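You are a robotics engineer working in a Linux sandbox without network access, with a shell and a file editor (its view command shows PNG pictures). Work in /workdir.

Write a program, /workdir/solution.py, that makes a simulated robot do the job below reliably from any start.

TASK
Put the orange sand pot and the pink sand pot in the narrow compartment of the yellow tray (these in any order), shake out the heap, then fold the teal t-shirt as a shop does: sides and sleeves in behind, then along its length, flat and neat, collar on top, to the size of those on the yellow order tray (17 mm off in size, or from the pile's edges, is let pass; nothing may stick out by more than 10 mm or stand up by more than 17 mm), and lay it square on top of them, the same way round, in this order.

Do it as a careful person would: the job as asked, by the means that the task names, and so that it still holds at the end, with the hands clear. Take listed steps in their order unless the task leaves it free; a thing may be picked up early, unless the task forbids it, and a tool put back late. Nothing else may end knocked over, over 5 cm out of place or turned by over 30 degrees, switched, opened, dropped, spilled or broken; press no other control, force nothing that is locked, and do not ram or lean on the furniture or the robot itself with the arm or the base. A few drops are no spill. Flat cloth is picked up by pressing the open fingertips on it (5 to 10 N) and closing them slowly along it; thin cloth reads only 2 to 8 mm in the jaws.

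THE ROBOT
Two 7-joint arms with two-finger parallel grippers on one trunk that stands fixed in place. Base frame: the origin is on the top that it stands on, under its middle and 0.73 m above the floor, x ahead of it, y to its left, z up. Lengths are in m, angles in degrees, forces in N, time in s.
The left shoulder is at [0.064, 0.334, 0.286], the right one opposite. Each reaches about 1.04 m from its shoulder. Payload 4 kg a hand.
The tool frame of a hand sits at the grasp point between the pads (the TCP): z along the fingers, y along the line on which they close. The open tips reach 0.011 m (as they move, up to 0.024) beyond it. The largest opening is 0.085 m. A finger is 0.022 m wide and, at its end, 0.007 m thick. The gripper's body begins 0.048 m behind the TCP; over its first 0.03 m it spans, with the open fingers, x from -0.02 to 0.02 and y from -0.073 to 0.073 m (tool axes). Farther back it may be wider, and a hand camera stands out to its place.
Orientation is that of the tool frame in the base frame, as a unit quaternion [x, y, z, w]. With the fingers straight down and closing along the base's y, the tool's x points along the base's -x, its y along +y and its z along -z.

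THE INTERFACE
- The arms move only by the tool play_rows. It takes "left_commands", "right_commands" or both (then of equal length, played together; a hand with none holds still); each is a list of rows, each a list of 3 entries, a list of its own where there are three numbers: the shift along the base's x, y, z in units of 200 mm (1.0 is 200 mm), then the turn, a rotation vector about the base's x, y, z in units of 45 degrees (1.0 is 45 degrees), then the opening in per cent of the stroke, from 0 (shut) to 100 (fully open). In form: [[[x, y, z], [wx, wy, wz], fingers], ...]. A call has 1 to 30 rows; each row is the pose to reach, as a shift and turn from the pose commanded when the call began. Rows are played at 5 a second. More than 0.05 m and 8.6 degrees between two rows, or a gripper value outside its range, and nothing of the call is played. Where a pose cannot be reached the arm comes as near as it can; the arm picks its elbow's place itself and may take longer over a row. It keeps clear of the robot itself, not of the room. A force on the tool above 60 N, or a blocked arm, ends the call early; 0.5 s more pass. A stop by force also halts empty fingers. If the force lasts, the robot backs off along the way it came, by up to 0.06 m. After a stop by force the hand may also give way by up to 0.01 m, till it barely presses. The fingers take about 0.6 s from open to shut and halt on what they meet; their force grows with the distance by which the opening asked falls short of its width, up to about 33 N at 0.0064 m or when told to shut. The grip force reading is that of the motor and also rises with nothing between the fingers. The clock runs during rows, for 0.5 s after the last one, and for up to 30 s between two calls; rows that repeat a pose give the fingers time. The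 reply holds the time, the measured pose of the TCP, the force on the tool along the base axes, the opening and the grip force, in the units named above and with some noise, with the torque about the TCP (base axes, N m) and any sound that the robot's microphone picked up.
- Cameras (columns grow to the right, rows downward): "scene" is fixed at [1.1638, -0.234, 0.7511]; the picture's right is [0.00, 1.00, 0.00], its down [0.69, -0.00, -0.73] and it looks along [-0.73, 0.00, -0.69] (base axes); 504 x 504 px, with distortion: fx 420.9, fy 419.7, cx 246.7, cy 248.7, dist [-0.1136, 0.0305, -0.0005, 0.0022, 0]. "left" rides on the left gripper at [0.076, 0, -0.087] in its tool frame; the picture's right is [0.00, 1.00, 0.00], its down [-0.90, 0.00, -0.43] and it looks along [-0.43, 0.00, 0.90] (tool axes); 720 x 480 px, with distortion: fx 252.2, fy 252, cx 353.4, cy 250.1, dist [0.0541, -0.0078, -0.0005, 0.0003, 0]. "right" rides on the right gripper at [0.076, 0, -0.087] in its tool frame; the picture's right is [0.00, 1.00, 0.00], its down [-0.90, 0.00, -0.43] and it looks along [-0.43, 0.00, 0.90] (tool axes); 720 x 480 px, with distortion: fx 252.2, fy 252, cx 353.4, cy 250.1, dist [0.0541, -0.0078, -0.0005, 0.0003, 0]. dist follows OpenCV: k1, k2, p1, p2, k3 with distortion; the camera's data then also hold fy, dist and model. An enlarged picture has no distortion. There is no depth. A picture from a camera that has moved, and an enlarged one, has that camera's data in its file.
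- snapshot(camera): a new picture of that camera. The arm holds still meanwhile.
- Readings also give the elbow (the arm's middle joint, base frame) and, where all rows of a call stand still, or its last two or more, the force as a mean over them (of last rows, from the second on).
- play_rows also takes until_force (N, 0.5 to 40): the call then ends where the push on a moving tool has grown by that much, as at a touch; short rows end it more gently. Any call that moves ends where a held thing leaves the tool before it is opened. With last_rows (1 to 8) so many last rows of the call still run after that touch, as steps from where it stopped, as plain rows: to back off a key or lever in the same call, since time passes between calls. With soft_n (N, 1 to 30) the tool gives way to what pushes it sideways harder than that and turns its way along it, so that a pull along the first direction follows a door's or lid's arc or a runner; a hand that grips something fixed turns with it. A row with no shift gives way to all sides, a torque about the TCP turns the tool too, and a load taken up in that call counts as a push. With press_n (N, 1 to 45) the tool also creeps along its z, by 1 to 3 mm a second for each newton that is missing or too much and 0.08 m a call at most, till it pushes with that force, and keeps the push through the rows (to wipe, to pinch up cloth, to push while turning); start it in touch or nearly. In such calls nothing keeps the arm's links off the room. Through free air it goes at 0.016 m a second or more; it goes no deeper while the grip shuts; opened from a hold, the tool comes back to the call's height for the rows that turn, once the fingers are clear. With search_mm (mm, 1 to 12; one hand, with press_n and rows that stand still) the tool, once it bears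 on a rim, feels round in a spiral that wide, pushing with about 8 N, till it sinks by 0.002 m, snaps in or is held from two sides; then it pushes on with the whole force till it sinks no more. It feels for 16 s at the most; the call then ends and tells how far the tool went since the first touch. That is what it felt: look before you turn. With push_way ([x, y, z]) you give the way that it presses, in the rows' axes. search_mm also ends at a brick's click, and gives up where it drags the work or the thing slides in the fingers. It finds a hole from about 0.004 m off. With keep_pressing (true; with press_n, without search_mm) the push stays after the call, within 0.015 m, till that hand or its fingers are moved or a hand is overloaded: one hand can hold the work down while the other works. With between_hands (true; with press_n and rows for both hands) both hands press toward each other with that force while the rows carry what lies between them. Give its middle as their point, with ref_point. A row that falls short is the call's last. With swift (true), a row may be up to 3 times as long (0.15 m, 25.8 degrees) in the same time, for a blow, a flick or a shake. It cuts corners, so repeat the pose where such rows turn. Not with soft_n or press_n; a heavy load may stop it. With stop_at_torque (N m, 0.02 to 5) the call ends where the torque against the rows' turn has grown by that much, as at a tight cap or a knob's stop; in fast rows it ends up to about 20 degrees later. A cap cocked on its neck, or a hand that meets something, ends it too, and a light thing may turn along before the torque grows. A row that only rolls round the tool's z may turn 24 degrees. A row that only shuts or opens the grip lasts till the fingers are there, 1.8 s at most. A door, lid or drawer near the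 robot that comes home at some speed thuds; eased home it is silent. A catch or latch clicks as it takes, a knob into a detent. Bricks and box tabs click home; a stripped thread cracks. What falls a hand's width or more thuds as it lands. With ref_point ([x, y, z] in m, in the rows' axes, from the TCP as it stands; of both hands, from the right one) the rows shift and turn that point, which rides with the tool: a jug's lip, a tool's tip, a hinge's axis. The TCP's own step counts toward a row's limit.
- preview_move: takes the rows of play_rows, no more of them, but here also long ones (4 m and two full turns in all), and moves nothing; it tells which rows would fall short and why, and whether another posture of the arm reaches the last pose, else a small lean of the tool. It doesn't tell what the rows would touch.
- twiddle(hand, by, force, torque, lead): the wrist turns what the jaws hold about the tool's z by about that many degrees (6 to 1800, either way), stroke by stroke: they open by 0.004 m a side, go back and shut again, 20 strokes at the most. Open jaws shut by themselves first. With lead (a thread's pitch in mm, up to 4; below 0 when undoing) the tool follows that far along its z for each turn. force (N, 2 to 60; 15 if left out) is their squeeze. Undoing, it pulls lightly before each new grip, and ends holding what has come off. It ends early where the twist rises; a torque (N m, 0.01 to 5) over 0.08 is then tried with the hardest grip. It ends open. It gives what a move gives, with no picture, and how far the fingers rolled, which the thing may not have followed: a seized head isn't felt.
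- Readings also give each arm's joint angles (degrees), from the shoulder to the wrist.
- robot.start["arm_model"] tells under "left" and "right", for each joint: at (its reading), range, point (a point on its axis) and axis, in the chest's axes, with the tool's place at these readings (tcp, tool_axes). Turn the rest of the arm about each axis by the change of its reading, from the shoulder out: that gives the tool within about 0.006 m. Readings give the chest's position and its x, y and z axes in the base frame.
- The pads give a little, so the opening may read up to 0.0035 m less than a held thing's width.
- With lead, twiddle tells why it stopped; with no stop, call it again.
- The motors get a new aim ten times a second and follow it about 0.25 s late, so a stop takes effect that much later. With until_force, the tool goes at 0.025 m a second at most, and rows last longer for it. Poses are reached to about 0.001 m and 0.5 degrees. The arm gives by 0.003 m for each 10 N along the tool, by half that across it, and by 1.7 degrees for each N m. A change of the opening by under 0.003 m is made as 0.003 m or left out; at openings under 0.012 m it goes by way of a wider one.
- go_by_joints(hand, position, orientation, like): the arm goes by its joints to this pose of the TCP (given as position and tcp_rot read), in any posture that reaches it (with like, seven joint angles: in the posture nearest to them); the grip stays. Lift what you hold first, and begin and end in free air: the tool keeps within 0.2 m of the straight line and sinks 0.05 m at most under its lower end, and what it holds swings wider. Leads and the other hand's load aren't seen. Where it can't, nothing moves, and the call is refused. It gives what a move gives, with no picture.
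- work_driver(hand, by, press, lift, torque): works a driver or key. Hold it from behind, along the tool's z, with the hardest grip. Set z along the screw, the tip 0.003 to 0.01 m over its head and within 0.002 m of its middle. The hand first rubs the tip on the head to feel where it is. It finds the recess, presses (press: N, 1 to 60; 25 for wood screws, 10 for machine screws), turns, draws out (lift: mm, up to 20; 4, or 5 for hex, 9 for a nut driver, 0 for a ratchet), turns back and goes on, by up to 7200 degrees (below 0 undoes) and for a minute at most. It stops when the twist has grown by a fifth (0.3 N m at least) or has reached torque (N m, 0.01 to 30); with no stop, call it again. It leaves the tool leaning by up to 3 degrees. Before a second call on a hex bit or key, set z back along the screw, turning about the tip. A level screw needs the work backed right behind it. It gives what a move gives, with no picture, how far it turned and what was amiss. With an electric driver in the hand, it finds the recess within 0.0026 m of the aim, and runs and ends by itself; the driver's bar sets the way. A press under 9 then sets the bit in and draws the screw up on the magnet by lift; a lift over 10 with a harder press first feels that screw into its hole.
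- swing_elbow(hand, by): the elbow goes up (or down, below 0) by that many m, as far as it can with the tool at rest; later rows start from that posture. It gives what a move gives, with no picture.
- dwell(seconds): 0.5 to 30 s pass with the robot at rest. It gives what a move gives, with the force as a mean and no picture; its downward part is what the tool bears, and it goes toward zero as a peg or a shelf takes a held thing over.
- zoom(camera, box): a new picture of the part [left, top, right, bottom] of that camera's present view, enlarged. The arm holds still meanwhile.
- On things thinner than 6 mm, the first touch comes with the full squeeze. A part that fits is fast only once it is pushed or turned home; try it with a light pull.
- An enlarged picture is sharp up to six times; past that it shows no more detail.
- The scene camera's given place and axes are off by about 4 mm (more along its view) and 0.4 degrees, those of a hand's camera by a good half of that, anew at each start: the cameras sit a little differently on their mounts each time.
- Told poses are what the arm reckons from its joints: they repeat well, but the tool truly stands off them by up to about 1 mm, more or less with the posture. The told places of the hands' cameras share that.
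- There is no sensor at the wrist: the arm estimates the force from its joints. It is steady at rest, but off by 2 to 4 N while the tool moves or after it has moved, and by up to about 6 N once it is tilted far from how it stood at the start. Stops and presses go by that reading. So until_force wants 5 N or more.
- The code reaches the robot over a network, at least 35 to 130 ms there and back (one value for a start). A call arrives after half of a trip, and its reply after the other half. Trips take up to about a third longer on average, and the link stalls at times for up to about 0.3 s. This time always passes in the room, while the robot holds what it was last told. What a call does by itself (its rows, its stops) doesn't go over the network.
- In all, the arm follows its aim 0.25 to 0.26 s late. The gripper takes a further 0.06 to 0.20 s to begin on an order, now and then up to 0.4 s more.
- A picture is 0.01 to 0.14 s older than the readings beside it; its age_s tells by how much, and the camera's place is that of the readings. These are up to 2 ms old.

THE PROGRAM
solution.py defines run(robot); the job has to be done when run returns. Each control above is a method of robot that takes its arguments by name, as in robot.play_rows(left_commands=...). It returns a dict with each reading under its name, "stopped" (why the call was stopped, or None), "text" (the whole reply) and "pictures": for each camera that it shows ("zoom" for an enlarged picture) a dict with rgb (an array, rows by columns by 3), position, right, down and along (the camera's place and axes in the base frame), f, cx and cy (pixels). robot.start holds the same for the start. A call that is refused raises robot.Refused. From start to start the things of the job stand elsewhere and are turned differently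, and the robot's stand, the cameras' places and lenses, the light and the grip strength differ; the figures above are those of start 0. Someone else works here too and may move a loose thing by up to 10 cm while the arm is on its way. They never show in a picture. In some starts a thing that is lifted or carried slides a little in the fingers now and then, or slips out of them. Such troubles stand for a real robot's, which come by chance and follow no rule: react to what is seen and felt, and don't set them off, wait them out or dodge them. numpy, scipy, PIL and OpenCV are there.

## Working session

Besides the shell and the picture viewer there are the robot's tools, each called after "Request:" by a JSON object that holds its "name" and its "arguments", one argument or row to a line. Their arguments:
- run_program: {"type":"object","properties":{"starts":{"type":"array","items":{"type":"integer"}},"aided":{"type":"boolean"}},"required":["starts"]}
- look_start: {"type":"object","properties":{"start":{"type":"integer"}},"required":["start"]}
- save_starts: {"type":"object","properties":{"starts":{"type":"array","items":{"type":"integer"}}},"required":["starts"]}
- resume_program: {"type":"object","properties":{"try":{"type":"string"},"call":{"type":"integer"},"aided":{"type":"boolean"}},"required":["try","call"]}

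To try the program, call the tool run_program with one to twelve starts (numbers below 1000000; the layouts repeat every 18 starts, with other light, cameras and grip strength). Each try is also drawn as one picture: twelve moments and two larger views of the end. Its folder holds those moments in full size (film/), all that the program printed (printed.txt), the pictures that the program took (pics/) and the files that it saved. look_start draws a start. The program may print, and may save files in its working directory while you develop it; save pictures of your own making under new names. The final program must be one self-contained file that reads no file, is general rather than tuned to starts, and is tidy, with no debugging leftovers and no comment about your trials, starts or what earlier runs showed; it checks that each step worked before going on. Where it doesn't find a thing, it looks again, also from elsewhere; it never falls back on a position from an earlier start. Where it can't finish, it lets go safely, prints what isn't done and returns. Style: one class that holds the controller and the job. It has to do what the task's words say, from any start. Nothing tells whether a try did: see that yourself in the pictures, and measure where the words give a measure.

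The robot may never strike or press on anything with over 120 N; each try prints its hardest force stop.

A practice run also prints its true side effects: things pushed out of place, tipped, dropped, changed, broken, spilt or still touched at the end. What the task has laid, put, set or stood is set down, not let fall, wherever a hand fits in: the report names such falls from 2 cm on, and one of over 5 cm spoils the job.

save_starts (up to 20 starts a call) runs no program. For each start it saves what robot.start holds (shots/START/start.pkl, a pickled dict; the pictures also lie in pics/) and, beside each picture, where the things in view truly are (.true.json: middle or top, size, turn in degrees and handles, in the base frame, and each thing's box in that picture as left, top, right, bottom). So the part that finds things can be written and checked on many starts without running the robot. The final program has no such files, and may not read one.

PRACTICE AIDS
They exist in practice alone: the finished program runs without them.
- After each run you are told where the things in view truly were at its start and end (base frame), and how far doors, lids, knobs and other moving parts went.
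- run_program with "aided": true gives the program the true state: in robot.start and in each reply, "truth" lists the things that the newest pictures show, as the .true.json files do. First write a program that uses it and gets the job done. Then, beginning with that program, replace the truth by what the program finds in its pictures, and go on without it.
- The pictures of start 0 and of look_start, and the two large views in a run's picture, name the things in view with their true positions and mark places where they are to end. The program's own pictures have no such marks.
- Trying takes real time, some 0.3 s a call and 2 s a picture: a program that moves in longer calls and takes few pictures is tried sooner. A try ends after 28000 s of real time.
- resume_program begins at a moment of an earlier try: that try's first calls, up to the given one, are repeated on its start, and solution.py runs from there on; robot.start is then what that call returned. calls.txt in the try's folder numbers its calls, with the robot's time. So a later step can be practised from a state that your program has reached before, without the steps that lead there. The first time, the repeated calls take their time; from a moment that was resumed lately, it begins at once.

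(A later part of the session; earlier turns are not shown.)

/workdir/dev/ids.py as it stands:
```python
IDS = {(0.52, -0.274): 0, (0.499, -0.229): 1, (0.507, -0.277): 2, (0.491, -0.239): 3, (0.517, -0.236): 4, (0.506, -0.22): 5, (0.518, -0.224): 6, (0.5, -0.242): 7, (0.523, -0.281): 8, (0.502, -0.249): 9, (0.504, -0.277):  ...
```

```bash
cd /workdir/dev; cat main.py
```

```text
"""Put the sand pots away, shake out the t-shirt, fold it and lay it on the pile.

Places on the table are complex numbers x + iy in the base frame. Places on the shirt are
complex too: the way down from the collar + i times the way across from its middle.
A hand's pose is [place of the fingertips, their height, yaw, lean, opening].
"""
from types import SimpleNamespace

import cv2
import numpy as np
from scipy.spatial.transform import Rotation

SIDE = {'left': 1, 'right': -1}
OTHER = {'left': 'right', 'right': 'left'}
SHOULDER = {'left': 0.064 + 0.334j, 'right': 0.064 - 0.334j}
SHOULDER_Z, UPPER_ARM, FOREARM, HAND, TIP = 0.286, 0.421, 0.314, 0.3335, 0.024
POSE_KEYS = ('at', 'z', 'yaw', 'lean', 'grip')

HALF_OUTLINE = np.array([0.012, 0.010 + 0.025j, 0.054j, 0.012 + 0.064j, 0.048 + 0.138j, 0.085 + 0.200j,
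                         0.126 + 0.249j, 0.198 + 0.200j, 0.186 + 0.162j, 0.437 + 0.158j])
OUTLINE = np.r_[HALF_OUTLINE, HALF_OUTLINE[:0:-1].conj()]
BODY = OUTLINE[np.abs(OUTLINE.imag) < 0.17]
SLEEVE_TIP, HEM_CORNER = HALF_OUTLINE[6], HALF_OUTLINE[-1]
LENGTH = HEM_CORNER.real
GRIPS = {'hem': (HEM_CORNER, -0.707 - 0.707j, 0.024), 'shoulders': (0.044 + 0.13j, 0.912 - 0.41j, 0.018)}

POT, TRAY_RIM, TRAY_FLOOR, NARROW_FROM_END, PILE_EDGE, PILE_TOP = 0.044, 0.016, 0.004, 0.045, 0.033, 0.046

CELL, MAP_CORNER, MAP_SHAPE = 0.002, -0.02 - 0.50j, (520, 500)
STRIP_TOP = 0.39 + 0.37j
STROKE, PINCH, FRICTION = 0.085, 40, 0.6
RIDGE = PINCH / 100 * STROKE / 2


class Failed(Exception):
    """The job cannot go on."""


class Slipped(Exception):
    """A step with the cloth went wrong, and may be tried again."""


def unit(v):
    return v / (np.abs(v) + 1e-12)


def degrees(v):
    return np.degrees(np.angle(v))


def cells(places, cell=CELL):
    q = (np.asarray(places) - MAP_CORNER) / cell
    return np.stack([q.imag, q.real], -1)


def places(pixels):
    pixels = np.asarray(pixels, float).reshape(-1, 2)
    return MAP_CORNER + (pixels[:, 1] + 1j * pixels[:, 0]) * CELL


def disc(radius):
    return cv2.getStructuringElement(cv2.MORPH_ELLIPSE, (2 * radius + 1, 2 * radius + 1))


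class Job:
    def __init__(self, robot):
        self.robot = robot
        self.now = robot.start
        self.grip = {hand: 100.0 for hand in SIDE}
        self.wood = {}
        self.tray = self.pile = None

    # ---------------------------------------------------------------- moving

    @staticmethod
    def rotation(yaw, lean):
        swing = Rotation.from_rotvec(np.radians([lean.imag, -lean.real, 0]))
        return swing * Rotation.from_euler('z', yaw.real, degrees=True) * Rotation.from_quat([0, 1, 0, 0])

    def tool(self, pose):
        turn = self.rotation(pose[2], pose[3])
        return np.array([pose[0].real, pose[0].imag, pose[1].real]) - turn.apply([0, 0, TIP]), turn

    def pose(self, hand):
        turn = Rotation.from_quat(self.now[hand + '_tcp_rot'])
        x, y, z = turn.apply([0, 0, 1])
        tip = np.array(self.now[hand + '_position']) + TIP * np.array([x, y, z])
        at = complex(tip[0], tip[1])
        lean = unit(complex(x, y)) * np.degrees(np.arccos(np.clip(-z, -1, 1)))
        yaw = -np.degrees((self.rotation(0, lean).inv() * turn).as_rotvec()[2])
        bearing = degrees(at - SHOULDER[hand])
        return np.array([at, tip[2], (yaw - bearing) % 360 + bearing, lean, self.grip[hand]])

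    def holds(self, *hands):
        return all(0.0008 < self.now[hand + '_finger_gap'] < 0.02 for hand in hands)

    @staticmethod
    def within_reach(hand, pose):
        """The pose, leant as little as the arm needs to get there."""
        at, z, lean = pose[0], pose[1].real, pose[3]
        leans = lean + unit(at - SHOULDER[hand]) * np.array(sorted(np.arange(-45, 90, 0.5), key=abs))
        tilt = np.radians(np.abs(leans))
        sideways = unit(leans) * np.sin(tilt)
        wrist = at - HAND * sideways - SHOULDER[hand]
        rise = z + HAND * np.cos(tilt) - SHOULDER_Z
        span = np.hypot(np.abs(wrist), rise)
        slope = np.arctan2(rise, np.abs(wrist)) - np.arccos(
            np.clip((FOREARM ** 2 + span ** 2 - UPPER_ARM ** 2) / (2 * FOREARM * span), -1, 1))
        bend = np.cos(slope) * (sideways / unit(wrist)).real - np.sin(slope) * np.cos(tilt)
        fine = (span > 0.254) & (span < 0.712) & (bend > np.cos(np.radians(109)))
        least = np.argmax(fine)
        bearing = degrees(wrist[least])
        return np.array([at, z, np.clip(pose[2].real, bearing + 10, bearing + 350), leans[least], pose[4]])

    def rows_between(self, start, end, step, turn):
        count = max(1, int(max(abs(end[hand][0] - start[hand][0]) for hand in end) / step))
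        while count < 150:
            rows = {hand: [start[hand] + (end[hand] - start[hand]) * k / count for k in range(count + 1)] for hand in end}
            rows = {hand: [r[0]] + [self.within_reach(hand, p) for p in r[1:-1]] + [r[-1]] for hand, r in rows.items()}
            tools = [[self.tool(p) for p in r] for r in rows.values()]
            if all(np.linalg.norm(b[0] - a[0]) <= step and np.degrees((b[1] * a[1].inv()).magnitude()) <= turn
                   for t in tools for a, b in zip(t, t[1:])):
                return {hand: r[1:] for hand, r in rows.items()}
            count += 1 + count // 12
        raise Failed('there is no smooth way for the arms')

    def move(self, *legs, step=0.047, rest=0, **options):
        """Play legs of the form {hand: {pose key: value}} in one go. True if the hands got there."""
        hands = [hand for hand in SIDE if any(hand in leg for leg in legs)]
        turn = 8.0
        if options.get('swift'):
            step, turn = 0.14, 24.0
        poses = {hand: self.pose(hand) for hand in hands}
        tracks = {hand: [pose] for hand, pose in poses.items()}
        for leg in legs:
            goals = {}
            for hand in hands:
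                wish = leg.get(hand, {})
                goal = np.array([wish.get(key, value) for key, value in zip(POSE_KEYS, poses[hand])], complex)
                if 'at' in wish:
                    goal[3] = wish.get('lean', 0)
                goals[hand] = self.within_reach(hand, goal) if 'at' in wish or 'z' in wish else goal
            for hand, rows in self.rows_between(poses, goals, leg.get('step', step), turn).items():
                tracks[hand] += rows
            poses = goals
        tracks = {hand: track + track[-1:] * rest for hand, track in tracks.items()}
        for first in range(0, len(tracks[hands[0]]) - 1, 30):
            commands = {hand + '_commands': self.commands(track[first:first + 31]) for hand, track in tracks.items()}
            self.now = self.robot.play_rows(**commands, **options)
            self.grip.update({hand: commands[hand + '_commands'][-1][2] for hand in hands})
            if self.now['stopped']:
                return False
        return all(np.linalg.norm((self.pose(hand) - poses[hand])[:2]) < 0.012 for hand in hands)

    def commands(self, track):
        origin, facing = self.tool(track[0])
        rows, last = [], np.zeros(3)
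        for pose in track[1:]:
            place, turn = self.tool(pose)
            short = (turn * facing.inv()).as_rotvec()
            long = short * (1 - 2 * np.pi / max(np.linalg.norm(short), 1e-9))
            last = min(short, long, key=lambda v: np.linalg.norm(v - last))
            rows.append([((place - origin) / 0.2).tolist(), (np.degrees(last) / 45).tolist(),
                         float(np.clip(pose[4].real, 0, 100))])
        return rows

    def ready(self, hand, yaw):
        """Go by the joints to a posture with the elbow on top, from which rows reach the whole table."""
        at, yaw = 0.45 + 0.27j * SIDE[hand], np.clip(yaw, 25, 335)
        bearing = degrees(at - SHOULDER[hand])
        like = [-SIDE[hand] * bearing, 13, 0, 93, 0, 75, SIDE[hand] * (180 + bearing - yaw)]
        self.now = self.robot.go_by_joints(hand=hand, position=[at.real, at.imag, 0.3], like=[float(q) for q in like],
                                           orientation=self.rotation(yaw, 0).as_quat().tolist())

    @staticmethod
    def aside(hand):
        return {hand: dict(at=0.40 + 0.34j * SIDE[hand], z=0.2)}

    @staticmethod
    def yaw_margin(hand, at, yaw):
        """Degrees that the wrist can still turn either way."""
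        return 175 - abs(yaw - degrees(at - SHOULDER[hand]) - 180)

    def yaw_for(self, hand, at, closing):
        return max((degrees(closing) + 90 + 180 * k for k in (-1, 0, 1, 2)), key=lambda yaw: self.yaw_margin(hand, at, yaw))

    @staticmethod
    def share(a, b):
        """Give two places to the hands so that the arms stay farthest apart."""
        def room(pair):
            arms = [SHOULDER[hand] + (at - SHOULDER[hand]) * np.linspace(0, 1, 25) for hand, at in zip(SIDE, pair)]
            return np.abs(arms[0][:, None] - arms[1]).min()
        return ('left', 'right') if room((a, b)) > room((b, a)) else ('right', 'left')

    def pair(self, middle, axis, z, **more):
        return {hand: dict(at=middle + side * axis / 2, z=z, **{k: v[hand] for k, v in more.items()})
                for hand, side in SIDE.items()}

    def swing(self, middle, axis, z, yaws, leans=None, start=None):
        """Legs that take both hands to middle +- axis / 2, turning them about each other."""
        start = start or {hand: dict(zip(POSE_KEYS, self.pose(hand))) for hand in SIDE}
        left, right = start['left'], start['right']
        middle0, axis0 = (left['at'] + right['at']) / 2, left['at'] - right['at']
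        change = np.log(axis / axis0)
        leans = leans or {hand: 0 for hand in SIDE}
        return [self.pair(middle0 + f * (middle - middle0), axis0 * np.exp(f * change), left['z'] + f * (z - left['z']),
                          yaw={hand: (1 - f) * start[hand]['yaw'] + f * yaws[hand] for hand in SIDE},
                          lean={hand: (1 - f) * start[hand].get('lean', 0) + f * leans[hand] for hand in SIDE})
                for f in np.linspace(0, 1, 2 + int(abs(change.imag) / 0.26))[1:]]

    @staticmethod
    def laying_curve(length):
        """(way on, height) pairs along which cloth that hangs this far down lies down just taut."""
        heights = length * np.array([0.93, 0.8, 0.55, 0.3, 0.1])
        lying = length + FRICTION * heights - np.sqrt((length + FRICTION * heights) ** 2 - length ** 2 + heights ** 2)
        return [(0.0, length)] + list(zip(lying * (1 + FRICTION * np.arccosh(1 + heights / (FRICTION * lying))), heights))

    # ---------------------------------------------------------------- seeing

    def look(self, hand, at, height=0.43, lean=0.0):
        """A picture of the table round a place, free of the fingers."""
        tilt = np.radians(lean)
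        camera = 0.076 * np.cos(tilt) - 0.111 * np.sin(tilt)
        middle = (height + 0.111) * (np.tan(tilt + 0.337) + np.tan(tilt - 0.576)) / 2
        if not self.holds(OTHER[hand]):
            self.move(self.aside(OTHER[hand]))
        self.move({hand: dict(at=at - camera - middle, z=height, yaw=180, lean=lean, grip=100)}, rest=1)
        return self.picture(hand)

    def picture(self, hand, down=0.12):
        """A picture from a hand, its colours balanced so that the table is grey. More down shows the fingers."""
        camera = self.robot.start['pictures'][hand]
        f, cx, cy = camera['f'], camera['cx'], camera['cy']
        top, bottom = max(0, int(cy + (down - 1.12) * f)), int(cy + down * f)
        half = 0.75 * (bottom - top)
        picture = self.robot.zoom(camera=hand, box=[int(cx - half), top, int(cx + half), bottom])['pictures']['zoom']
        if hand not in self.wood:
            view = self.top_view(picture, 0)
            colours = view[view[..., 0] > 10]
            self.wood[hand] = np.median(colours / colours[:, :1], axis=0)
        return dict(picture, rgb=picture['rgb'] / self.wood[hand])

    @staticmethod
    def top_view(picture, z):
        """What a picture shows of a level plane, as a map; black where it shows nothing."""
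        x, y = np.mgrid[:MAP_SHAPE[0], :MAP_SHAPE[1]] * CELL
        rays = np.stack([x + MAP_CORNER.real, y + MAP_CORNER.imag, np.full(MAP_SHAPE, z)], -1) - picture['position']
        depth = np.maximum(rays @ picture['along'], 1e-3)
        columns = picture['cx'] + picture['f'] * (rays @ picture['right']) / depth
        rows = picture['cy'] + picture['f'] * (rays @ picture['down']) / depth
        rgb = cv2.GaussianBlur(np.asarray(picture['rgb'], np.float32), (0, 0), 0.8)
        return cv2.remap(rgb, columns.astype(np.float32), rows.astype(np.float32), cv2.INTER_LINEAR)

    @staticmethod
    def teal(view):
        red, green, blue = cv2.split(view)
        return ((green > 1.42 * red) & (blue < 1.7 * green) & (green > 20)).astype(np.uint8)

    @staticmethod
    def largest(mask):
        """The largest patch of a mask, with its holes filled."""
        contours = cv2.findContours(mask, cv2.RETR_EXTERNAL, cv2.CHAIN_APPROX_NONE)[0]
        patch = np.zeros_like(mask)
        return cv2.drawContours(patch, [max(contours, key=cv2.contourArea)], -1, 1, -1) if contours else patch

    @staticmethod
    def paint(canvas, polygon, value, cell=CELL):
        return cv2.fillPoly(canvas, [np.round(cells(polygon, cell) * 16).astype(np.int32)], value, shift=4)

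    @staticmethod
    def unfolded(fit, points):
        """Table places of points on the shirt. A fit is [x, y, turn] + [fold's normal, its offset, x, y near it]."""
        return complex(fit[0], fit[1]) + (points - LENGTH / 2) * np.exp(1j * fit[2])

    @staticmethod
    def past_fold(fit, points):
        return ((points - complex(fit[5], fit[6])) / np.exp(1j * fit[3])).real - fit[4]

    def mirrored(self, fit, points):
        return points - 2 * np.exp(1j * fit[3]) * self.past_fold(fit, points)

    def silhouette(self, fit, shape, cell):
        """The fitted shirt as a map: 1 where it has only a sleeve, 3 where it has its body."""
        canvas = np.zeros(shape, np.uint8)
        for outline, value in ((OUTLINE, 1), (BODY, 3)):
            flat = self.unfolded(fit, outline)
            self.paint(canvas, flat, value, cell)
            if len(fit) > 3:
                self.paint(canvas, self.mirrored(fit, flat), value, cell)
        if len(fit) > 3:
            beyond = complex(fit[5], fit[6]) + np.exp(1j * fit[3]) * (fit[4] + np.array([-1j, 1j, 1 + 1j, 1 - 1j]))
            self.paint(canvas, beyond, 0, cell)
        return canvas

    def best_fit(self, shirt, seeds, count):
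        """Refine the most promising seeds. Gives the best (overlap, fit); a hidden sleeve costs little."""
        cloth = shirt.mask[::2, ::2].copy()
        bare = 2 * (shirt.seen[::2, ::2] & (1 - cloth))
        area = cv2.countNonZero(cloth)

        def overlap(fit):
            drawn = self.silhouette(fit, cloth.shape, 2 * CELL)
            both, total, missing = (cv2.countNonZero(m) for m in (drawn & cloth, drawn, drawn & bare))
            return both / (area + missing + 0.3 * (total - both - missing))

        def refine(fit):
< truncated lines 307-310 >
...5, 0.002):
                before = 0
                while best > before:
                    before = best
                    for way in ways:
                        for trial in (fit + step * way, fit - step * way):
                            score = overlap(trial)
                            if score > best:
                                fit, best = trial, score
            return best, fit

        return max(map(refine, sorted(seeds, key=overlap)[-count:]), key=lambda result: result[0])

    def fit_outline(self, shirt):
        """The best (overlap, fit) of the shirt's outline, lying flat or with one fold."""
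        middle, turns = shirt.points.mean(), np.radians(np.arange(0, 360, 10))
        fits = [self.best_fit(shirt, [[middle.real, middle.imag, turn] for turn in turns], 4)]
        hull = places(cv2.approxPolyDP(cv2.convexHull(cv2.findNonZero(shirt.mask)), 5, True))
        for a, b in sorted(zip(hull, np.roll(hull, 1)), key=lambda edge: -abs(edge[0] - edge[1]))[:4]:
            near, normal = (a + b) / 2, 1j * unit(a - b)
            normal *= np.sign(((near - middle) / normal).real)
            local, seeds = (hull - near) / normal, []
            for turn in turns:
                shape = (OUTLINE - LENGTH / 2) * np.exp(1j * turn) / normal
                for along in (local.imag.min() - shape.imag.min(), local.imag.max() - shape.imag.max()):
                    for back in (0, 0.03):
                        at = near + normal * complex(local.real.min() - shape.real.min() - back, along)
                        seeds.append([at.real, at.imag, turn, np.angle(normal), -0.008, near.real, near.imag])
            fits.append(self.best_fit(shirt, seeds, 3))
        return max(fits, key=lambda result: result[0] + 0.03 * (len(result[1]) == 3))

    def shirt_in(self, picture, z):
        view = self.top_view(picture, z)
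        seen = (view.sum(-1) > 10).astype(np.uint8)
        size = self.pile.size / 2 + 0.012 + 0.012j
        corners = self.pile.at + self.pile.collar * np.array([size, size.conjugate(), -size, -size.conjugate()])
        for parallax in (0, 0.04):
            self.paint(seen, corners + parallax * unit(self.pile.at - complex(*picture['position'][:2])), 0)
        teal = self.teal(view) & seen
        mask = cv2.morphologyEx(self.largest(cv2.morphologyEx(teal, cv2.MORPH_CLOSE, disc(2))), cv2.MORPH_OPEN, disc(1))
        if mask.sum() * CELL ** 2 < 0.008:
            return None
        printed = cv2.erode(mask, disc(3)) & (1 - teal) & (view[..., 0] > 0.7 * np.median(view[..., 0][seen > 0]))
        return SimpleNamespace(view=view, mask=mask, seen=seen, points=places(cv2.findNonZero(mask)),
                               printed=places(cv2.findNonZero(printed)) if printed.sum() * CELL ** 2 > 0.0008 else None)

    def see_shirt(self, hand='right', at=0.36 + 0j, z=0.005):
        """Find the shirt on the table, looking again from elsewhere until all of it is in view."""
        others = [0.36 - 0.17j, 0.36 + 0.12j, 0.55 + 0.05j]
        shirt = None
        while others:
            shirt = self.shirt_in(self.look(hand, at), z) or shirt
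            if shirt is None:
                at = others.pop(0)
                continue
            cut = cv2.dilate(shirt.mask, disc(2)) & (shirt.view.sum(-1) <= 10)
            if cut.sum() < 30 or len(others) < 3:
                break
            others.pop()
            at += 0.07 * unit(places(cv2.findNonZero(cut)).mean() - at)
        if shirt is None:
            raise Failed('the t-shirt is nowhere to be seen')
        return shirt

    # ---------------------------------------------------------------- cloth

    def pinch(self, spots, floor=0.0, opening=PINCH, afresh=True):
        """Pinch up cloth. spots: {hand: {at, yaw, inward}}."""
        for hand, spot in spots.items():
            if afresh and not self.holds(OTHER[hand]):
                self.ready(hand, spot['yaw'])
        for attempt in range(3):
            spots = {hand: {**spot, 'at': spot['at'] + (0.007 * spot['inward'] if attempt else 0)} for hand, spot in spots.items()}
            above = {hand: dict(spot, z=floor + (0.05 if attempt else 0.11), grip=opening + 8 * attempt) for hand, spot in spots.items()}
            if not (self.move(above) or self.move(above)):
                break
            self.move({hand: dict(spot, z=floor + 0.005) for hand, spot in spots.items()})
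            self.move({hand: {} for hand in spots}, rest=2, press_n=7)
            self.move({hand: dict(grip=0) for hand in spots}, press_n=7)
            spots = {hand: spot for hand, spot in spots.items() if not self.holds(hand)}
            if not spots:
                return
        raise Slipped('the cloth could not be pinched up')

    def carry(self, *legs, **options):
        """Move with cloth in hand, and make sure that it is still there."""
        hands = [hand for hand in SIDE if self.grip[hand] == 0]
        self.move(*legs, **options)
        if self.now['stopped'] or not self.holds(*hands):
            raise Slipped('the cloth slipped or caught on the way')

    def release(self, *hands):
        self.move({hand: dict(grip=PINCH) for hand in hands})
        self.withdraw(*hands)

    def withdraw(self, *hands):
        poses = {hand: self.pose(hand) for hand in hands}
        self.move({hand: dict(at=p[0] - 0.09 * unit(p[3]) * np.sin(np.radians(abs(p[3]))), z=p[1] + 0.09, lean=p[3])
                   for hand, p in poses.items()})

    @staticmethod
    def tip_spot(shirt, tip):
        """Where to pinch a tip of the cloth, and the way inward from there."""
        inward = unit(shirt.points[np.abs(shirt.points - tip) < 0.06].mean() - tip)
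        return dict(at=shirt.points[np.abs(shirt.points - tip - 0.026 * inward) < 0.016].mean(), inward=inward)

    def flap_spot(self, shirt):
        """Where to pinch the flap that sticks out most from the bulk of the cloth."""
        depth = cv2.distanceTransform(shirt.mask, cv2.DIST_L2, 5)
        radius = 0.65 * depth.max()
        beyond = (cv2.distanceTransform((depth < radius).astype(np.uint8), cv2.DIST_L2, 5) - radius) * shirt.mask
        beyond[:int(cells(0.11)[1])] = beyond[int(cells(0.64)[1]):] = 0
        flap = self.largest((beyond > min(3, beyond.max() / 2)).astype(np.uint8))
        return self.tip_spot(shirt, places(cv2.minMaxLoc(beyond * flap)[3])[0])

    def take_ends(self, shirt):
        """Take the heap by a tip, draw it out over the table, and take its other end too."""
        spot = self.flap_spot(shirt)
        hand = 'left' if 0.27 < abs(spot['at'] - SHOULDER['left']) < 0.66 else 'right'
        other, way = OTHER[hand], 1j * SIDE[hand]
        self.move(self.aside(other))
        self.pinch({hand: dict(spot, yaw=self.yaw_for(hand, spot['at'], spot['inward']))})
        start = 0.37 - 0.25 * way
        self.carry({hand: dict(at=(spot['at'] + 0.37) / 2, z=0.28)}, {hand: dict(at=start, z=0.53)})
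        self.carry(*[{hand: dict(at=start + (on + 0.03) * way, z=z)} for on, z in self.laying_curve(0.49)],
                   {hand: dict(at=start + 0.53 * way, z=0.015)})
        shirt = self.see_shirt(other, 0.36 - 0.08 * way)
        spot = self.tip_spot(shirt, shirt.points[np.argmax(np.abs(shirt.points - self.pose(hand)[0]))])
        self.pinch({other: dict(spot, yaw=self.yaw_for(other, spot['at'], spot['inward']))})

    def take_sleeves(self, shirt, fit):
        """Take both sleeves, if they lie well apart."""
        tips = self.unfolded(fit, np.array([SLEEVE_TIP, SLEEVE_TIP.conjugate()]))
        if len(fit) > 3:
            tips = np.where(self.past_fold(fit, tips) > 0, self.mirrored(fit, tips), tips)
        spots = [self.tip_spot(shirt, shirt.points[np.argmin(np.abs(shirt.points - tip))]) for tip in tips]
        if abs(spots[0]['at'] - spots[1]['at']) < 0.25:
            return False
        self.pinch({hand: dict(spot, yaw=self.yaw_for(hand, spot['at'], spot['inward']))
                    for hand, spot in zip(self.share(spots[0]['at'], spots[1]['at']), spots)})
        return True

    def shake_out(self):
        """Lift what both hands hold, shake it and lay it down."""
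        span = np.clip(abs(self.pose('left')[0] - self.pose('right')[0]), 0.16, 0.47)
        self.carry(*self.swing(0.46, 1j * span, 0.40, {hand: self.pose(hand)[2] for hand in SIDE}))
        self.carry(*[self.pair(0.46 + ahead, 1j * span, z) for ahead, z in [(0.03, 0.46), (0.03, 0.46), (0, 0.38), (0, 0.38)] * 2],
                   swift=True)
        self.lay(0.26, -1, 1j * span, 0.32, slip=0.04)

    def lay(self, end, way, axis, length, slip=0.02, clear=0.025, level=0.0, **more):
        """Lay down what hangs from both hands, drawing it along a way until the hands are at end."""
        touch = end - way * (length + slip)
        self.carry(self.pair(touch - way * 1.5 * clear, axis, level + length + clear, **more), rest=2)
        legs = [self.pair(touch + way * (on + slip * min(1, 3 * on / length)), axis, level + z, **more)
                for on, z in self.laying_curve(length)]
        self.carry(*legs, self.pair(end, axis, level + 0.006, **more), step=0.04)
        self.release(*SIDE)

    def grab_spot(self, shirt, fit, point, inward, inset, corner):
        """Where a point of the outline lies, if it can be pinched there alone; else None."""
        flat = self.unfolded(fit, np.array([point, point + inward * inset]))
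        if len(fit) > 3:
            other = self.mirrored(fit, flat)
            layers = cv2.pointPolygonTest(cells(self.unfolded(fit, OUTLINE)).astype(np.float32), cells(other[1]).tolist(), True)
            if layers * CELL > -0.02:
                return None
            if self.past_fold(fit, flat[1]) > 0:
                flat = other
        inward = unit(flat[1] - flat[0])
        local = (shirt.points - flat[0]) / inward
        near = local[np.abs(local) < 0.06] if corner else local[(np.abs(local.imag) < 0.008) & (np.abs(local.real) < 0.09)]
        if len(near) < 10 or abs(near.real.min()) > (0.04 if corner or len(fit) > 3 else 0.075):
            return None
        edge = near[near.real < near.real.min() + 0.004].mean()
        return dict(at=flat[0] + inward * (edge + inset - 0.002), inward=inward)

    def hang_and_lay(self, shirt, fit, edge):
        """Hang the shirt by its hem or its shoulders and lay it down along x, face up.

        Gives the fit that it should have then, or None if that edge can't be had.
        """
        point, inward, inset = GRIPS[edge]
        spots = [self.grab_spot(shirt, fit, p, i, inset, edge == 'hem')
                 for p, i in ((point, inward), (np.conj(point), np.conj(inward)))]
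        if None in spots:
            return None
        hands = self.share(spots[0]['at'], spots[1]['at'])
        spots = dict(zip(hands, spots))
        held = point + inward * inset
        axis = spots['left']['at'] - spots['right']['at']
        turn, yaws = degrees(1j / axis), {}
        for hand, spot in spots.items():
            twist = (degrees(1j * axis / spot['inward']) + 90) % 180 - 90
            ends = [x + 1j * held.imag * SIDE[hand] for x in (0.15, 0.65)]
            spot['yaw'] = max((degrees(spot['inward']) + 90 + 180 * k for k in (-1, 0, 1, 2)), key=lambda yaw: min(
                [self.yaw_margin(hand, spot['at'], yaw)] + [self.yaw_margin(hand, at, yaw + turn + twist) for at in ends]))
            yaws[hand] = spot['yaw'] + turn + twist
        self.pinch(spots)
        axis = 2j * held.imag
        length = max(held.real, LENGTH - held.real)
        self.carry(*self.swing(0.40, axis, length + 0.04, yaws), rest=1)
        print_may_be_covered = len(fit) > 3 and edge == 'hem'
        down = SIDE[hands[0]] * (1 if shirt.printed is not None or print_may_be_covered else -1)
        way = down if edge == 'hem' else -down
        middle = min(0.355, self.tray.near - 0.012 - LENGTH / 2) - (0.035j if way > 0 else 0.01j)
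        self.lay(middle + way * (length - LENGTH / 2), way, axis, length, **(dict(slip=0.0, clear=0.015) if way > 0 else {}))
        return [middle.real, middle.imag, np.angle(down)]

    @staticmethod
    def extent(points, origin, way):
        """How far the cloth reaches back and forth along a line."""
        local = (points - origin) / way
        on = local.real[np.abs(local.imag) < 0.004]
        return np.array([on.min() - CELL / 2, on.max() + CELL / 2]) if len(on) else np.zeros(2)

    def lies_open(self, shirt, fit):
        """Whether the shirt lies face up along x, with no part of its body turned under."""
        if len(fit) > 3 or shirt.printed is None or abs(np.sin(fit[2])) > 0.3:
            return False
        down, middle = np.exp(1j * fit[2]), complex(fit[0], fit[1])
        short = [LENGTH - np.interp(abs(across), HALF_OUTLINE.imag[:7], HALF_OUTLINE.real[:7])
                 - np.ptp(self.extent(shirt.points, middle + 1j * across * down, down)) for across in (-0.09, 0, 0.09)]
        narrow = [2 * HEM_CORNER.imag - np.ptp(self.extent(shirt.points, middle + on * down, 1j * down)) for on in (0.06, 0.16)]
        self.log('open?', np.round(short, 3), np.round(narrow, 3))
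        return np.abs(short + narrow).max() < self.V['open'] and ((shirt.printed.mean() - middle) / down).real < 0

    def spread(self):
        """Work the shirt until it lies open. Gives what is seen of it, and its fit."""
        expected, passes = None, []
        for attempt in range(self.V['rounds']):
            shirt = self.see_shirt()
            score, fit = self.best_fit(shirt, [expected], 1) if expected else (0, None)
            if score < 0.8:
                score, fit = self.fit_outline(shirt)
            self.note(shirt, score, fit)
            if passes[-1:] == ['shoulders'] and score > 0.85 and self.lies_open(shirt, fit):
                return shirt, fit
            if attempt == self.V['rounds'] - 1:
                break
            known = score > 0.8 + 0.06 * (len(fit) > 3) and len(passes) < 6
            edges = ['shoulders'] if passes[-1:] == ['hem'] and shirt.printed is not None else ['hem', 'shoulders']
            expected = None
            try:
                for edge in edges if known else ():
                    expected = self.hang_and_lay(shirt, fit, edge)
                    if expected:
                        passes.append(edge)
                        break
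                else:
                    if not (known and 'sleeves' not in passes and self.take_sleeves(shirt, fit)):
                        passes, known = [], False
                        self.take_ends(shirt)
                    passes += ['sleeves'] * known
                    self.shake_out()
            except Slipped as trouble:
                self.log('slipped', trouble)
                self.let_go()
        raise Failed('the t-shirt would not lie open')

    def let_go(self):
        """Lower whatever the hands hold and open them."""
        hands = [hand for hand in SIDE if self.grip[hand] == 0]
        if hands:
            self.release(*hands)
```

```bash
cd /workdir/dev; cat fold6.py; cat devx.py; cat mk.sh
```

```text
    # ---------------------------------------------------------------- folding

    def fold_sides(self, shirt, fit):
        """Hang the shirt from one side's fold line, and lay it down to and fro, collar to the left.

        The far side goes down first, the middle on top of it, and the near side trails under.
        """
        down, half = np.exp(1j * fit[2]), self.pile.size.imag / 2
        line = self.unfolded(fit, LENGTH / 2 + 1j * (half - 0.012))
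        ends = line + down * (self.extent(shirt.points, line, down) + [0.024, -0.02] + 1j * np.array(self.V['line']))
        yaw = degrees(1j * down) % 180 + 90
        self.pinch({hand: dict(at=at, yaw=yaw, inward=side * down) for (hand, side), at in zip(SIDE.items(), ends)})
        axis = 1j * (abs(ends[0] - ends[1]) + 0.008)
        edge = STRIP_TOP - 0.045j - axis / 2 + half
        self.carry(*self.swing(edge, axis, 0.36, {hand: yaw + degrees(-1j / down) for hand in SIDE}), rest=1)
        self.state('hung')

        def path(hand):
            width = 2 * half - self.V['narrow'][hand == 'right']
            turn = edge + SIDE[hand] * axis / 2 - RIDGE - width
            back = [(0, width, 0), (width - 0.065, 0.05, -10), (width - 0.012, 0.035, -20)]
            if self.V['taut']:
                back = [(on, z + 0.005, -20 * on / width) for on, z in self.laying_curve(width)[:-1]]
            return [dict(at=turn + on, z=z, lean=lean) for on, z, lean in (
                (0.12, 0.33, 0), (0.01, 0.25, 0), (-0.06, width + self.V['dip'], 0), *back, (width, 0.01, -20))]
        self.carry(*[dict(zip(SIDE, leg)) for leg in zip(*map(path, SIDE))], step=0.035)
        self.state('sides')
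        self.release(*SIDE)

    def see_strip(self, hand, at):
        """The shirt with its sides in: the middle of its collar end, the way down, its length and widths."""
        strip = self.see_shirt(hand, at, 0.012)
        top, down = strip.points.mean(), -1j
        for _ in range(3):
            along = ((strip.points - top) / down).real
            top, length = top + down * (along.min() - CELL / 2), np.ptp(along) + CELL
            depths = np.arange(0.045, length - 0.02, 0.01)
            edges = np.array([self.extent(strip.points, top + depth * down, 1j * down) for depth in depths])
            slope, offset = np.polyfit(depths, edges.mean(1), 1)
            top, down = top + 1j * down * offset, down * unit(1 + 1j * slope)
        strip.top, strip.down, strip.length, strip.widths = top, down, length, np.ptp(edges, axis=1)
        self.note_strip(strip)
        return strip

    def pinch_across(self, strip, depth, inset, opening, far='left', apart=12):
        """Pinch both long edges at a depth below the collar. Gives a function that makes legs from there."""
        across, line = 1j * strip.down, strip.top + depth * strip.down
        ends = line + across * (self.extent(strip.points, line, across) + [inset, -inset])
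        leans = {far: -apart * across, OTHER[far]: apart * across}
        self.pinch({far: dict(at=ends[1], yaw=degrees(across) + 180, inward=-across, lean=leans[far]),
                    OTHER[far]: dict(at=ends[0], yaw=degrees(across) + 180 + 180 * SIDE[far], inward=across, lean=leans[OTHER[far]])},
                   0.004, opening)
        self.middle, self.axis = middle, axis = ends.mean(), SIDE[far] * (ends[1] - ends[0] + 0.004 * across)
        return lambda on, z, tilt=0: self.pair(middle + on * strip.down, axis, z, lean={hand: leans[hand] - tilt * strip.down for hand in SIDE})

    def turn_hem_under(self, strip, depth, opening):
        """Turn the last few centimetres under, so that the sides never hang free and spring open."""
        leg = self.pinch_across(strip, strip.length - depth, self.V['in1'], opening)
        free = depth - opening / 100 * STROKE / 2
        t = self.V['tilts']
        self.carry(leg(-0.02, free + 0.02, t[0]), leg(-0.005, 0.8 * free, t[1]), leg(free - 0.01, 0.026, t[2]), leg(free + 0.005, 0.012, t[3]), step=0.04)
        self.state('hem under')
        self.release(*SIDE)

    def fold_length(self, strip, whole):
        """Lift the fold line over the tucked hem, and lay both halves down together."""
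        depth = self.pile.size.real - self.V['cut']
        leg = self.pinch_across(strip, depth, self.V['in2'], PINCH)
        hem, free, high = 2 * strip.length - whole - depth, whole - depth - RIDGE, self.V['high']
        curve = [(hem + on + self.V['drag'], z) for on, z in self.laying_curve(free)]
        start = np.interp(-high, [-z for on, z in curve], [on for on, z in curve])
        self.carry(leg(0.012, 0.055), leg(0.045, 0.8 * high), leg(hem + 0.04, high), leg(max(start, hem + 0.05), high), step=0.035)
        self.side_view(self.middle + 0.1 * strip.down, 0.06, 0.18)
        self.carry(*[leg(on, z) for on, z in curve if 0.03 < z < high], leg(hem + free + self.V['drag'] - 0.005, 0.034),
                   leg(hem + free + self.V['drag'] + 0.005, 0.016), step=0.035)
        self.state('folded')
        self.release(*SIDE)

    def over_pile(self, at, span, z, left=-12, right=12, **more):
        """A leg with the hands side by side over the pile, leant clear of each other."""
        way = self.pile.collar
        return {hand: dict(at=at + 0.5j * side * span * way, z=self.pile.top + z, yaw=degrees(way) - 90 * side,
                           lean=way * (tilt - 1j * out), **more) for (hand, side), tilt, out in zip(SIDE.items(), (left, right), (19, 3))}

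    def lay_on_pile(self, pack):
        """Take the pack by collar end and hem together, and lay it on the pile, a little past its place."""
        depth, opening, way = self.V['depth'], self.V['carry'], self.pile.collar
        ridge = opening / 100 * STROKE / 2
        leg = self.pinch_across(pack, depth, self.V['in3'], opening, 'right', 10)
        self.state('pack held')
        span, length = abs(self.axis) + self.V['stretch'], pack.length - depth - ridge
        aside = ((self.middle - pack.top) / pack.down).imag
        end = self.pile.at + way * complex(pack.length / 2 - self.V['past'], -aside)
        touch, high = end - way * (length + 0.015), length + 0.045
        self.carry(leg(0.01, 0.05), leg(0.045, 0.11), leg(0.1, self.pile.top + high), step=0.04)
        self.side_view(self.middle + 0.1 * pack.down, 0.13, 0.16)
        self.carry(self.over_pile(touch - 0.02 * way, span, high), rest=2, step=0.04)
        self.carry(*[self.over_pile(touch + way * (on + 0.015 * min(1, 3 * on / length)), span, 0.012 + z) for on, z in self.laying_curve(length)[:-1]],
                   self.over_pile(end, span, 0.02, -8, 8), step=0.03)
        self.state('on pile')
        self.move({hand: dict(grip=opening) for hand in SIDE})
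        self.withdraw(*SIDE)
        self.side_view(self.pile.at, 0.06, 0.17)
        return end + 1j * way * aside - way * length

    def draw_home(self, fold, pack):
        """Pull the pack by its fold to the pile's edge. That draws the collar end flat."""
        way, span, inset, opening = self.pile.collar, self.V['span'], self.V['inset'], self.V['g4']
        ridge, goal = opening / 100 * STROKE / 2, self.pile.at - way * pack.length / 2
        if self.V['press']:
            self.move(self.over_pile(fold + inset * way, span, 0.06, grip=opening), self.over_pile(fold + inset * way, span, 0.014))
            self.move({hand: {} for hand in SIDE}, rest=2, press_n=self.V['press'])
            self.state('pressed')
            self.move({hand: dict(at=self.pose(hand)[0] + goal - fold, lean=self.pose(hand)[3]) for hand in SIDE}, step=0.008, press_n=self.V['press'])
            self.state('drawn')
        else:
            self.pinch(self.over_pile(fold + inset * way, span, 0, -8, 8, inward=way), self.pile.top + 0.004, opening, False)
            self.state('fold held')
            end = goal + (inset + ridge) * way
            self.carry(self.over_pile(fold + (inset - 0.01) * way, span + 0.004, self.V['lift']), self.over_pile(end + 0.005 * way, span + 0.004, self.V['lift']),
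                       self.over_pile(end, span + 0.004, 0.012), step=0.015)
            self.state('drawn')
            self.move(self.over_pile(end - ridge * way, span + 0.004, 0.010, grip=opening), step=0.005)
        self.withdraw(*SIDE)

    def fold(self, shirt, fit):
        self.fold_sides(shirt, fit)
        strip = self.see_strip('left', STRIP_TOP - 0.22j)
        self.side_view(strip.top + strip.down * 0.22, 0.01, 0.24)
        whole, depth, opening = strip.length, self.V['d1'], self.V['g1']
        for attempt in range(2):
            self.turn_hem_under(strip, depth + 0.01 * attempt, opening)
            strip = self.see_strip('left', STRIP_TOP - 0.25j)
            if strip.length < whole - 0.04:
                break
        self.fold_length(strip, whole)
        self.see_tray()
        pack = self.see_strip('right', STRIP_TOP - 0.47j)
        self.side_view(pack.top + pack.down * 0.11, 0.02, 0.16)
        self.draw_home(self.lay_on_pile(pack), pack)


import time, json
class Dev(Job):
    def __init__(self, robot):
        super().__init__(robot)
        self.t0 = time.time(); self.file = open('log.txt', 'w'); self.n = 0; self.cam = 'right'
        self.truth = robot.start.get('truth')
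    def log(self, *a):
        print(f'[{self.now["t"]:.1f} {time.time()-self.t0:.0f}s]', *a, file=self.file, flush=True)
    def say(self, *a):
        self.log(*a); print(*a, flush=True)
    def fmt(self, h):
        p = self.pose(h)
        return f"{h[0]} ({p[0].real:.3f},{p[0].imag:.3f},{p[1].real:.4f}) yaw {p[2].real:.0f} lean ({p[3].real:.0f},{p[3].imag:.0f}) gap {self.now[h+'_finger_gap']} F {self.now[h+'_wrist_force']} q {[round(a) for a in self.now[h+'_joint angles']]} el {np.round(self.now[h+'_elbow'],2).tolist()}"
    def state(self, tag):
        for h in SIDE: self.log(' ', tag, self.fmt(h))
    def move(self, *legs, **kw):
        ok = super().move(*legs, **kw)
        hands = [h for h in SIDE if any(h in l for l in legs)]
        if not ok and 'press_n' not in kw or self.now['stopped']:
            self.log('!! SHORT', self.now['stopped'], {h: {k: np.round(v, 3) for k, v in legs[-1].get(h, {}).items()} for h in hands}, self.now['text'][:300].replace('\n', ' '))
        for h in hands: self.log('    ', 'press' if 'press_n' in kw else 'move', self.fmt(h))
        return ok
    def thing(self, name):
        for x in self.truth or []:
            if x['name'] == name: return x
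    def picture(self, hand, *a):
        self.cam = hand
        real = self.robot
        class Spy:
            start = real.start
            def zoom(s, **k):
                r = real.zoom(**k); self.truth = r.get('truth'); return r
        self.robot = Spy()
        try: p = super().picture(hand, *a)
        finally: self.robot = real
        t = self.thing('teal t-shirt')
        if t: self.log('truth', {k: t[k] for k in ('own_corners', 'neck', 'lies_open', 'top_z')}, t['centre'][2])
        return p
    def save(self, tag, view, crop=True):
        self.n += 1
        im = np.clip(view, 0, 255).astype(np.uint8)
        if crop: im = im[45:345, 70:450]
        im = np.ascontiguousarray(im[:, :, ::-1]); cv2.putText(im, tag, (3, 14), 0, 0.45, (255, 255, 255), 1)
        cv2.imwrite(f'v{self.n:02d}.png', im)
    def colour(self, view):
        return view * self.wood.get(self.cam, 1)
    def note(self, shirt, score, fit):
        t = self.thing('teal t-shirt') or {}
        self.log('fit', round(score, 3), np.round(fit, 3).tolist(), 'face', shirt.printed is not None)
        im = np.ascontiguousarray(self.colour(shirt.view))
        if score > 0.7: cv2.drawContours(im, cv2.findContours(self.silhouette(fit, MAP_SHAPE, CELL), 0, 1)[0], -1, (255, 0, 0), 1)
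        self.save(f"{score:.2f} open {t.get('lies_open')} top {t.get('top_z')}", im)
    def note_strip(self, s):
        t = self.thing('teal t-shirt') or {}
        self.log('strip', np.round(s.top, 3), round(degrees(s.down), 1), 'len', round(s.length, 3), 'widths', np.round(s.widths[::3], 3).tolist())
        self.save(f"L {s.length:.3f} W {s.widths.min():.3f}-{s.widths.max():.3f} top {t.get('top_z')}", self.colour(s.view))
    def tip_spot(self, shirt, tip):
        spot = super().tip_spot(shirt, tip)
        im = np.ascontiguousarray(self.colour(shirt.view)); cv2.circle(im, tuple(cells(spot['at']).astype(int).tolist()), 4, (255, 0, 0), -1)
        self.save('tip', im)
        return spot
    def pinch(self, spots, *a):
        self.log('pinch', {h: np.round(s['at'], 3).item() for h, s in spots.items()}, a)
        super().pinch(spots, *a)
    def hang_and_lay(self, shirt, fit, edge):
        self.log('pass', edge)
        return super().hang_and_lay(shirt, fit, edge)
    def lay(self, end, way, axis, length, **k):
        super().lay(end, way, axis, length, **k)
    def side_view(self, at, z, r):
        p = self.robot.start['pictures']['scene']
        d = np.array([at.real, at.imag, z]) - p['position']; k = d @ p['along']
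        u = p['cx'] + p['f'] * (d @ p['right']) / k; v = p['cy'] + p['f'] * (d @ p['down']) / k; r = p['f'] * r / k
        try: self.robot.zoom(camera='scene', box=[int(max(0, u - r)), int(max(0, v - r)), int(min(504, u + r)), int(min(504, v + r))])
        except self.robot.Refused: pass
    def hand_views(self):
        for h in SIDE: self.robot.snapshot(camera=h)
    def final(self, tag):
        self.look('right', self.pile.at - 0.06j, 0.30, 12)
        p = self.look('right', self.pile.at + 0.03j, 0.30, 12)
        t = self.thing('teal t-shirt') or {}
        self.log(tag, t)
        im = np.ascontiguousarray(self.colour(self.top_view(p, 0.06)))
        c = np.array([1 + 1j, 1 - 1j, -1 - 1j, -1 + 1j]); z = self.pile.size / 2
        cv2.polylines(im, [np.round(cells(self.pile.at + self.pile.collar * (c.real * z.real + 1j * c.imag * z.imag))).astype(np.int32)], True, (255, 0, 0))
        self.save(f"{tag} top {t.get('top_z')}", cv2.resize(im[300:450, 110:290], None, fx=2, fy=2), False)
        self.side_view(self.pile.at, 0.06, 0.17)
    def pat(self):
        legs = []
        for b in (-0.068, -0.022, 0.022, 0.068):
            for a in (-0.06, 0.02):
                at = self.pile.at + self.pile.collar * complex(a, b)
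                legs += [{'right': dict(at=at, z=0.10, yaw=degrees(self.pile.collar) + 90, grip=45)}, {'right': dict(z=0.058)}, {'right': dict(z=0.10)}]
        self.move({'right': dict(legs[0]['right'], z=0.14)}, *legs)
    def true_pile(self):
        N = [t for t in self.robot.start['truth'] if t['name'].startswith('narrow')][0]
        v = 1j * np.exp(1j * np.radians(N['yaw']))
        self.pile = SimpleNamespace(at=complex(*N['top'][:2]) + 0.178 * v, collar=v, size=0.229 + 0.189j, top=0.046)
        self.tray = SimpleNamespace(near=0.564, at=self.pile.at - 0.04j)

class Dry(Dev):
    def holds(self, *hands): return all(self.grip[h] < 1 for h in hands)
    def move(self, *legs, **kw):
        kw.pop('press_n', None)
        legs = [{h: (dict(w, z=max(np.real(w['z']), self.floor)) if isinstance(w, dict) and 'z' in w else w) for h, w in l.items()} for l in legs]
        return super().move(*legs, **kw)
    def fake(self, mask, printed=0j):
        mask = (mask > 0).astype(np.uint8)
        view = np.full(MAP_SHAPE + (3,), 100, np.float32); view[mask > 0] = (50, 120, 118)
        return SimpleNamespace(view=view, mask=mask, seen=np.ones_like(mask), points=places(cv2.findNonZero(mask)), printed=np.array([printed]))
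    def see_shirt(self, hand='right', at=0.36 + 0j, z=0):
        self.look(hand, at)
        return self.queue.pop(0)
    def see_tray(self): self.look('right', self.tray.at - 0.05, 0.40, 10)
    def side_view(self, *a): pass
    def hand_views(self): pass
    def script(self, k):
        Z = lambda: np.zeros(MAP_SHAPE, np.uint8)
        h = np.array([.35 - .11j, .31 - .08j, .28 - .12j, .24 - .08j, .15 - .13j, .16 - .23j, .28 - .24j, .3 - .16j])
        heap = self.fake(self.paint(Z(), h if k % 2 else 0.487 - 0.322j - h, 1))
        bundle = lambda s: self.fake(self.paint(Z(), np.array([.37 + .27j * s, .43, .39 - .22j * s, .33 - .1j * s]), 1))
        ss = self.fake(self.silhouette([.335, 0, 0 , np.pi, 0, .25, 0], MAP_SHAPE, CELL))
        P = False
        if P: ss.printed = None
        flat = lambda P, y=0: self.fake(self.silhouette([.335, y, np.pi if P else 0], MAP_SHAPE, CELL), 0.4 if P else 0.28)
        box = lambda a, b: self.fake(self.paint(Z(), np.array([.297 + 1j * a, .483 + 1j * a, .483 + 1j * b, .297 + 1j * b]), 1))
        self.queue = [heap, bundle(1), ss, flat(P, -0.035), flat(P, -0.01), box(.365, -.072), box(.285, -.08), box(-.01, -.235)]

def variant(me):
    i = ORDER.index(me) if me in ORDER else me % 12
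    narrow, line = [((0.066, 0.078), (0.004, 0.003)), ((0.058, 0.074), (0.008, 0.006))][i % 2]
    high, drag, cut = [(0.135, 0.015, 0.008), (0.14, 0.02, 0.008), (0.135, 0.025, 0.012)][i % 3]
    depth, carry, in3, past = [(0.07, 65, 0.028, 0.025), (0.075, 70, 0.026, 0.02), (0.072, 80, 0.026, 0.035)][i // 4]
    press, inset, g4, lift = [(0, 0.022, 40, 0.025), (0, 0.010, 40, 0.03), (3, 0.035, 0, 0), (0, 0.018, 28, 0.02), (0, 0.012, 50, 0.04), (5, 0.04, 40, 0)][i % 6]
    return dict(rounds=8, open=0.024, narrow=narrow, line=line, taut=True, dip=-0.012, in1=0.025, d1=0.085, g1=55, tilts=(10, 25, 25, 20),
                in2=0.02, high=high, drag=drag, cut=cut, carry=carry, depth=depth, in3=in3, past=past, stretch=0.0, span=0.13, press=press, inset=inset, g4=g4, lift=lift)
ORDER = [0, 1, 4, 5, 6, 11, 14, 16, 2, 3, 7, 8]
#!/bin/bash
# usage: mk.sh fold4.py [dry|real]
cd /workdir/dev; cat main.py tray.py $1 ids.py devx.py ${2:-real}.py > ../solution.py
```

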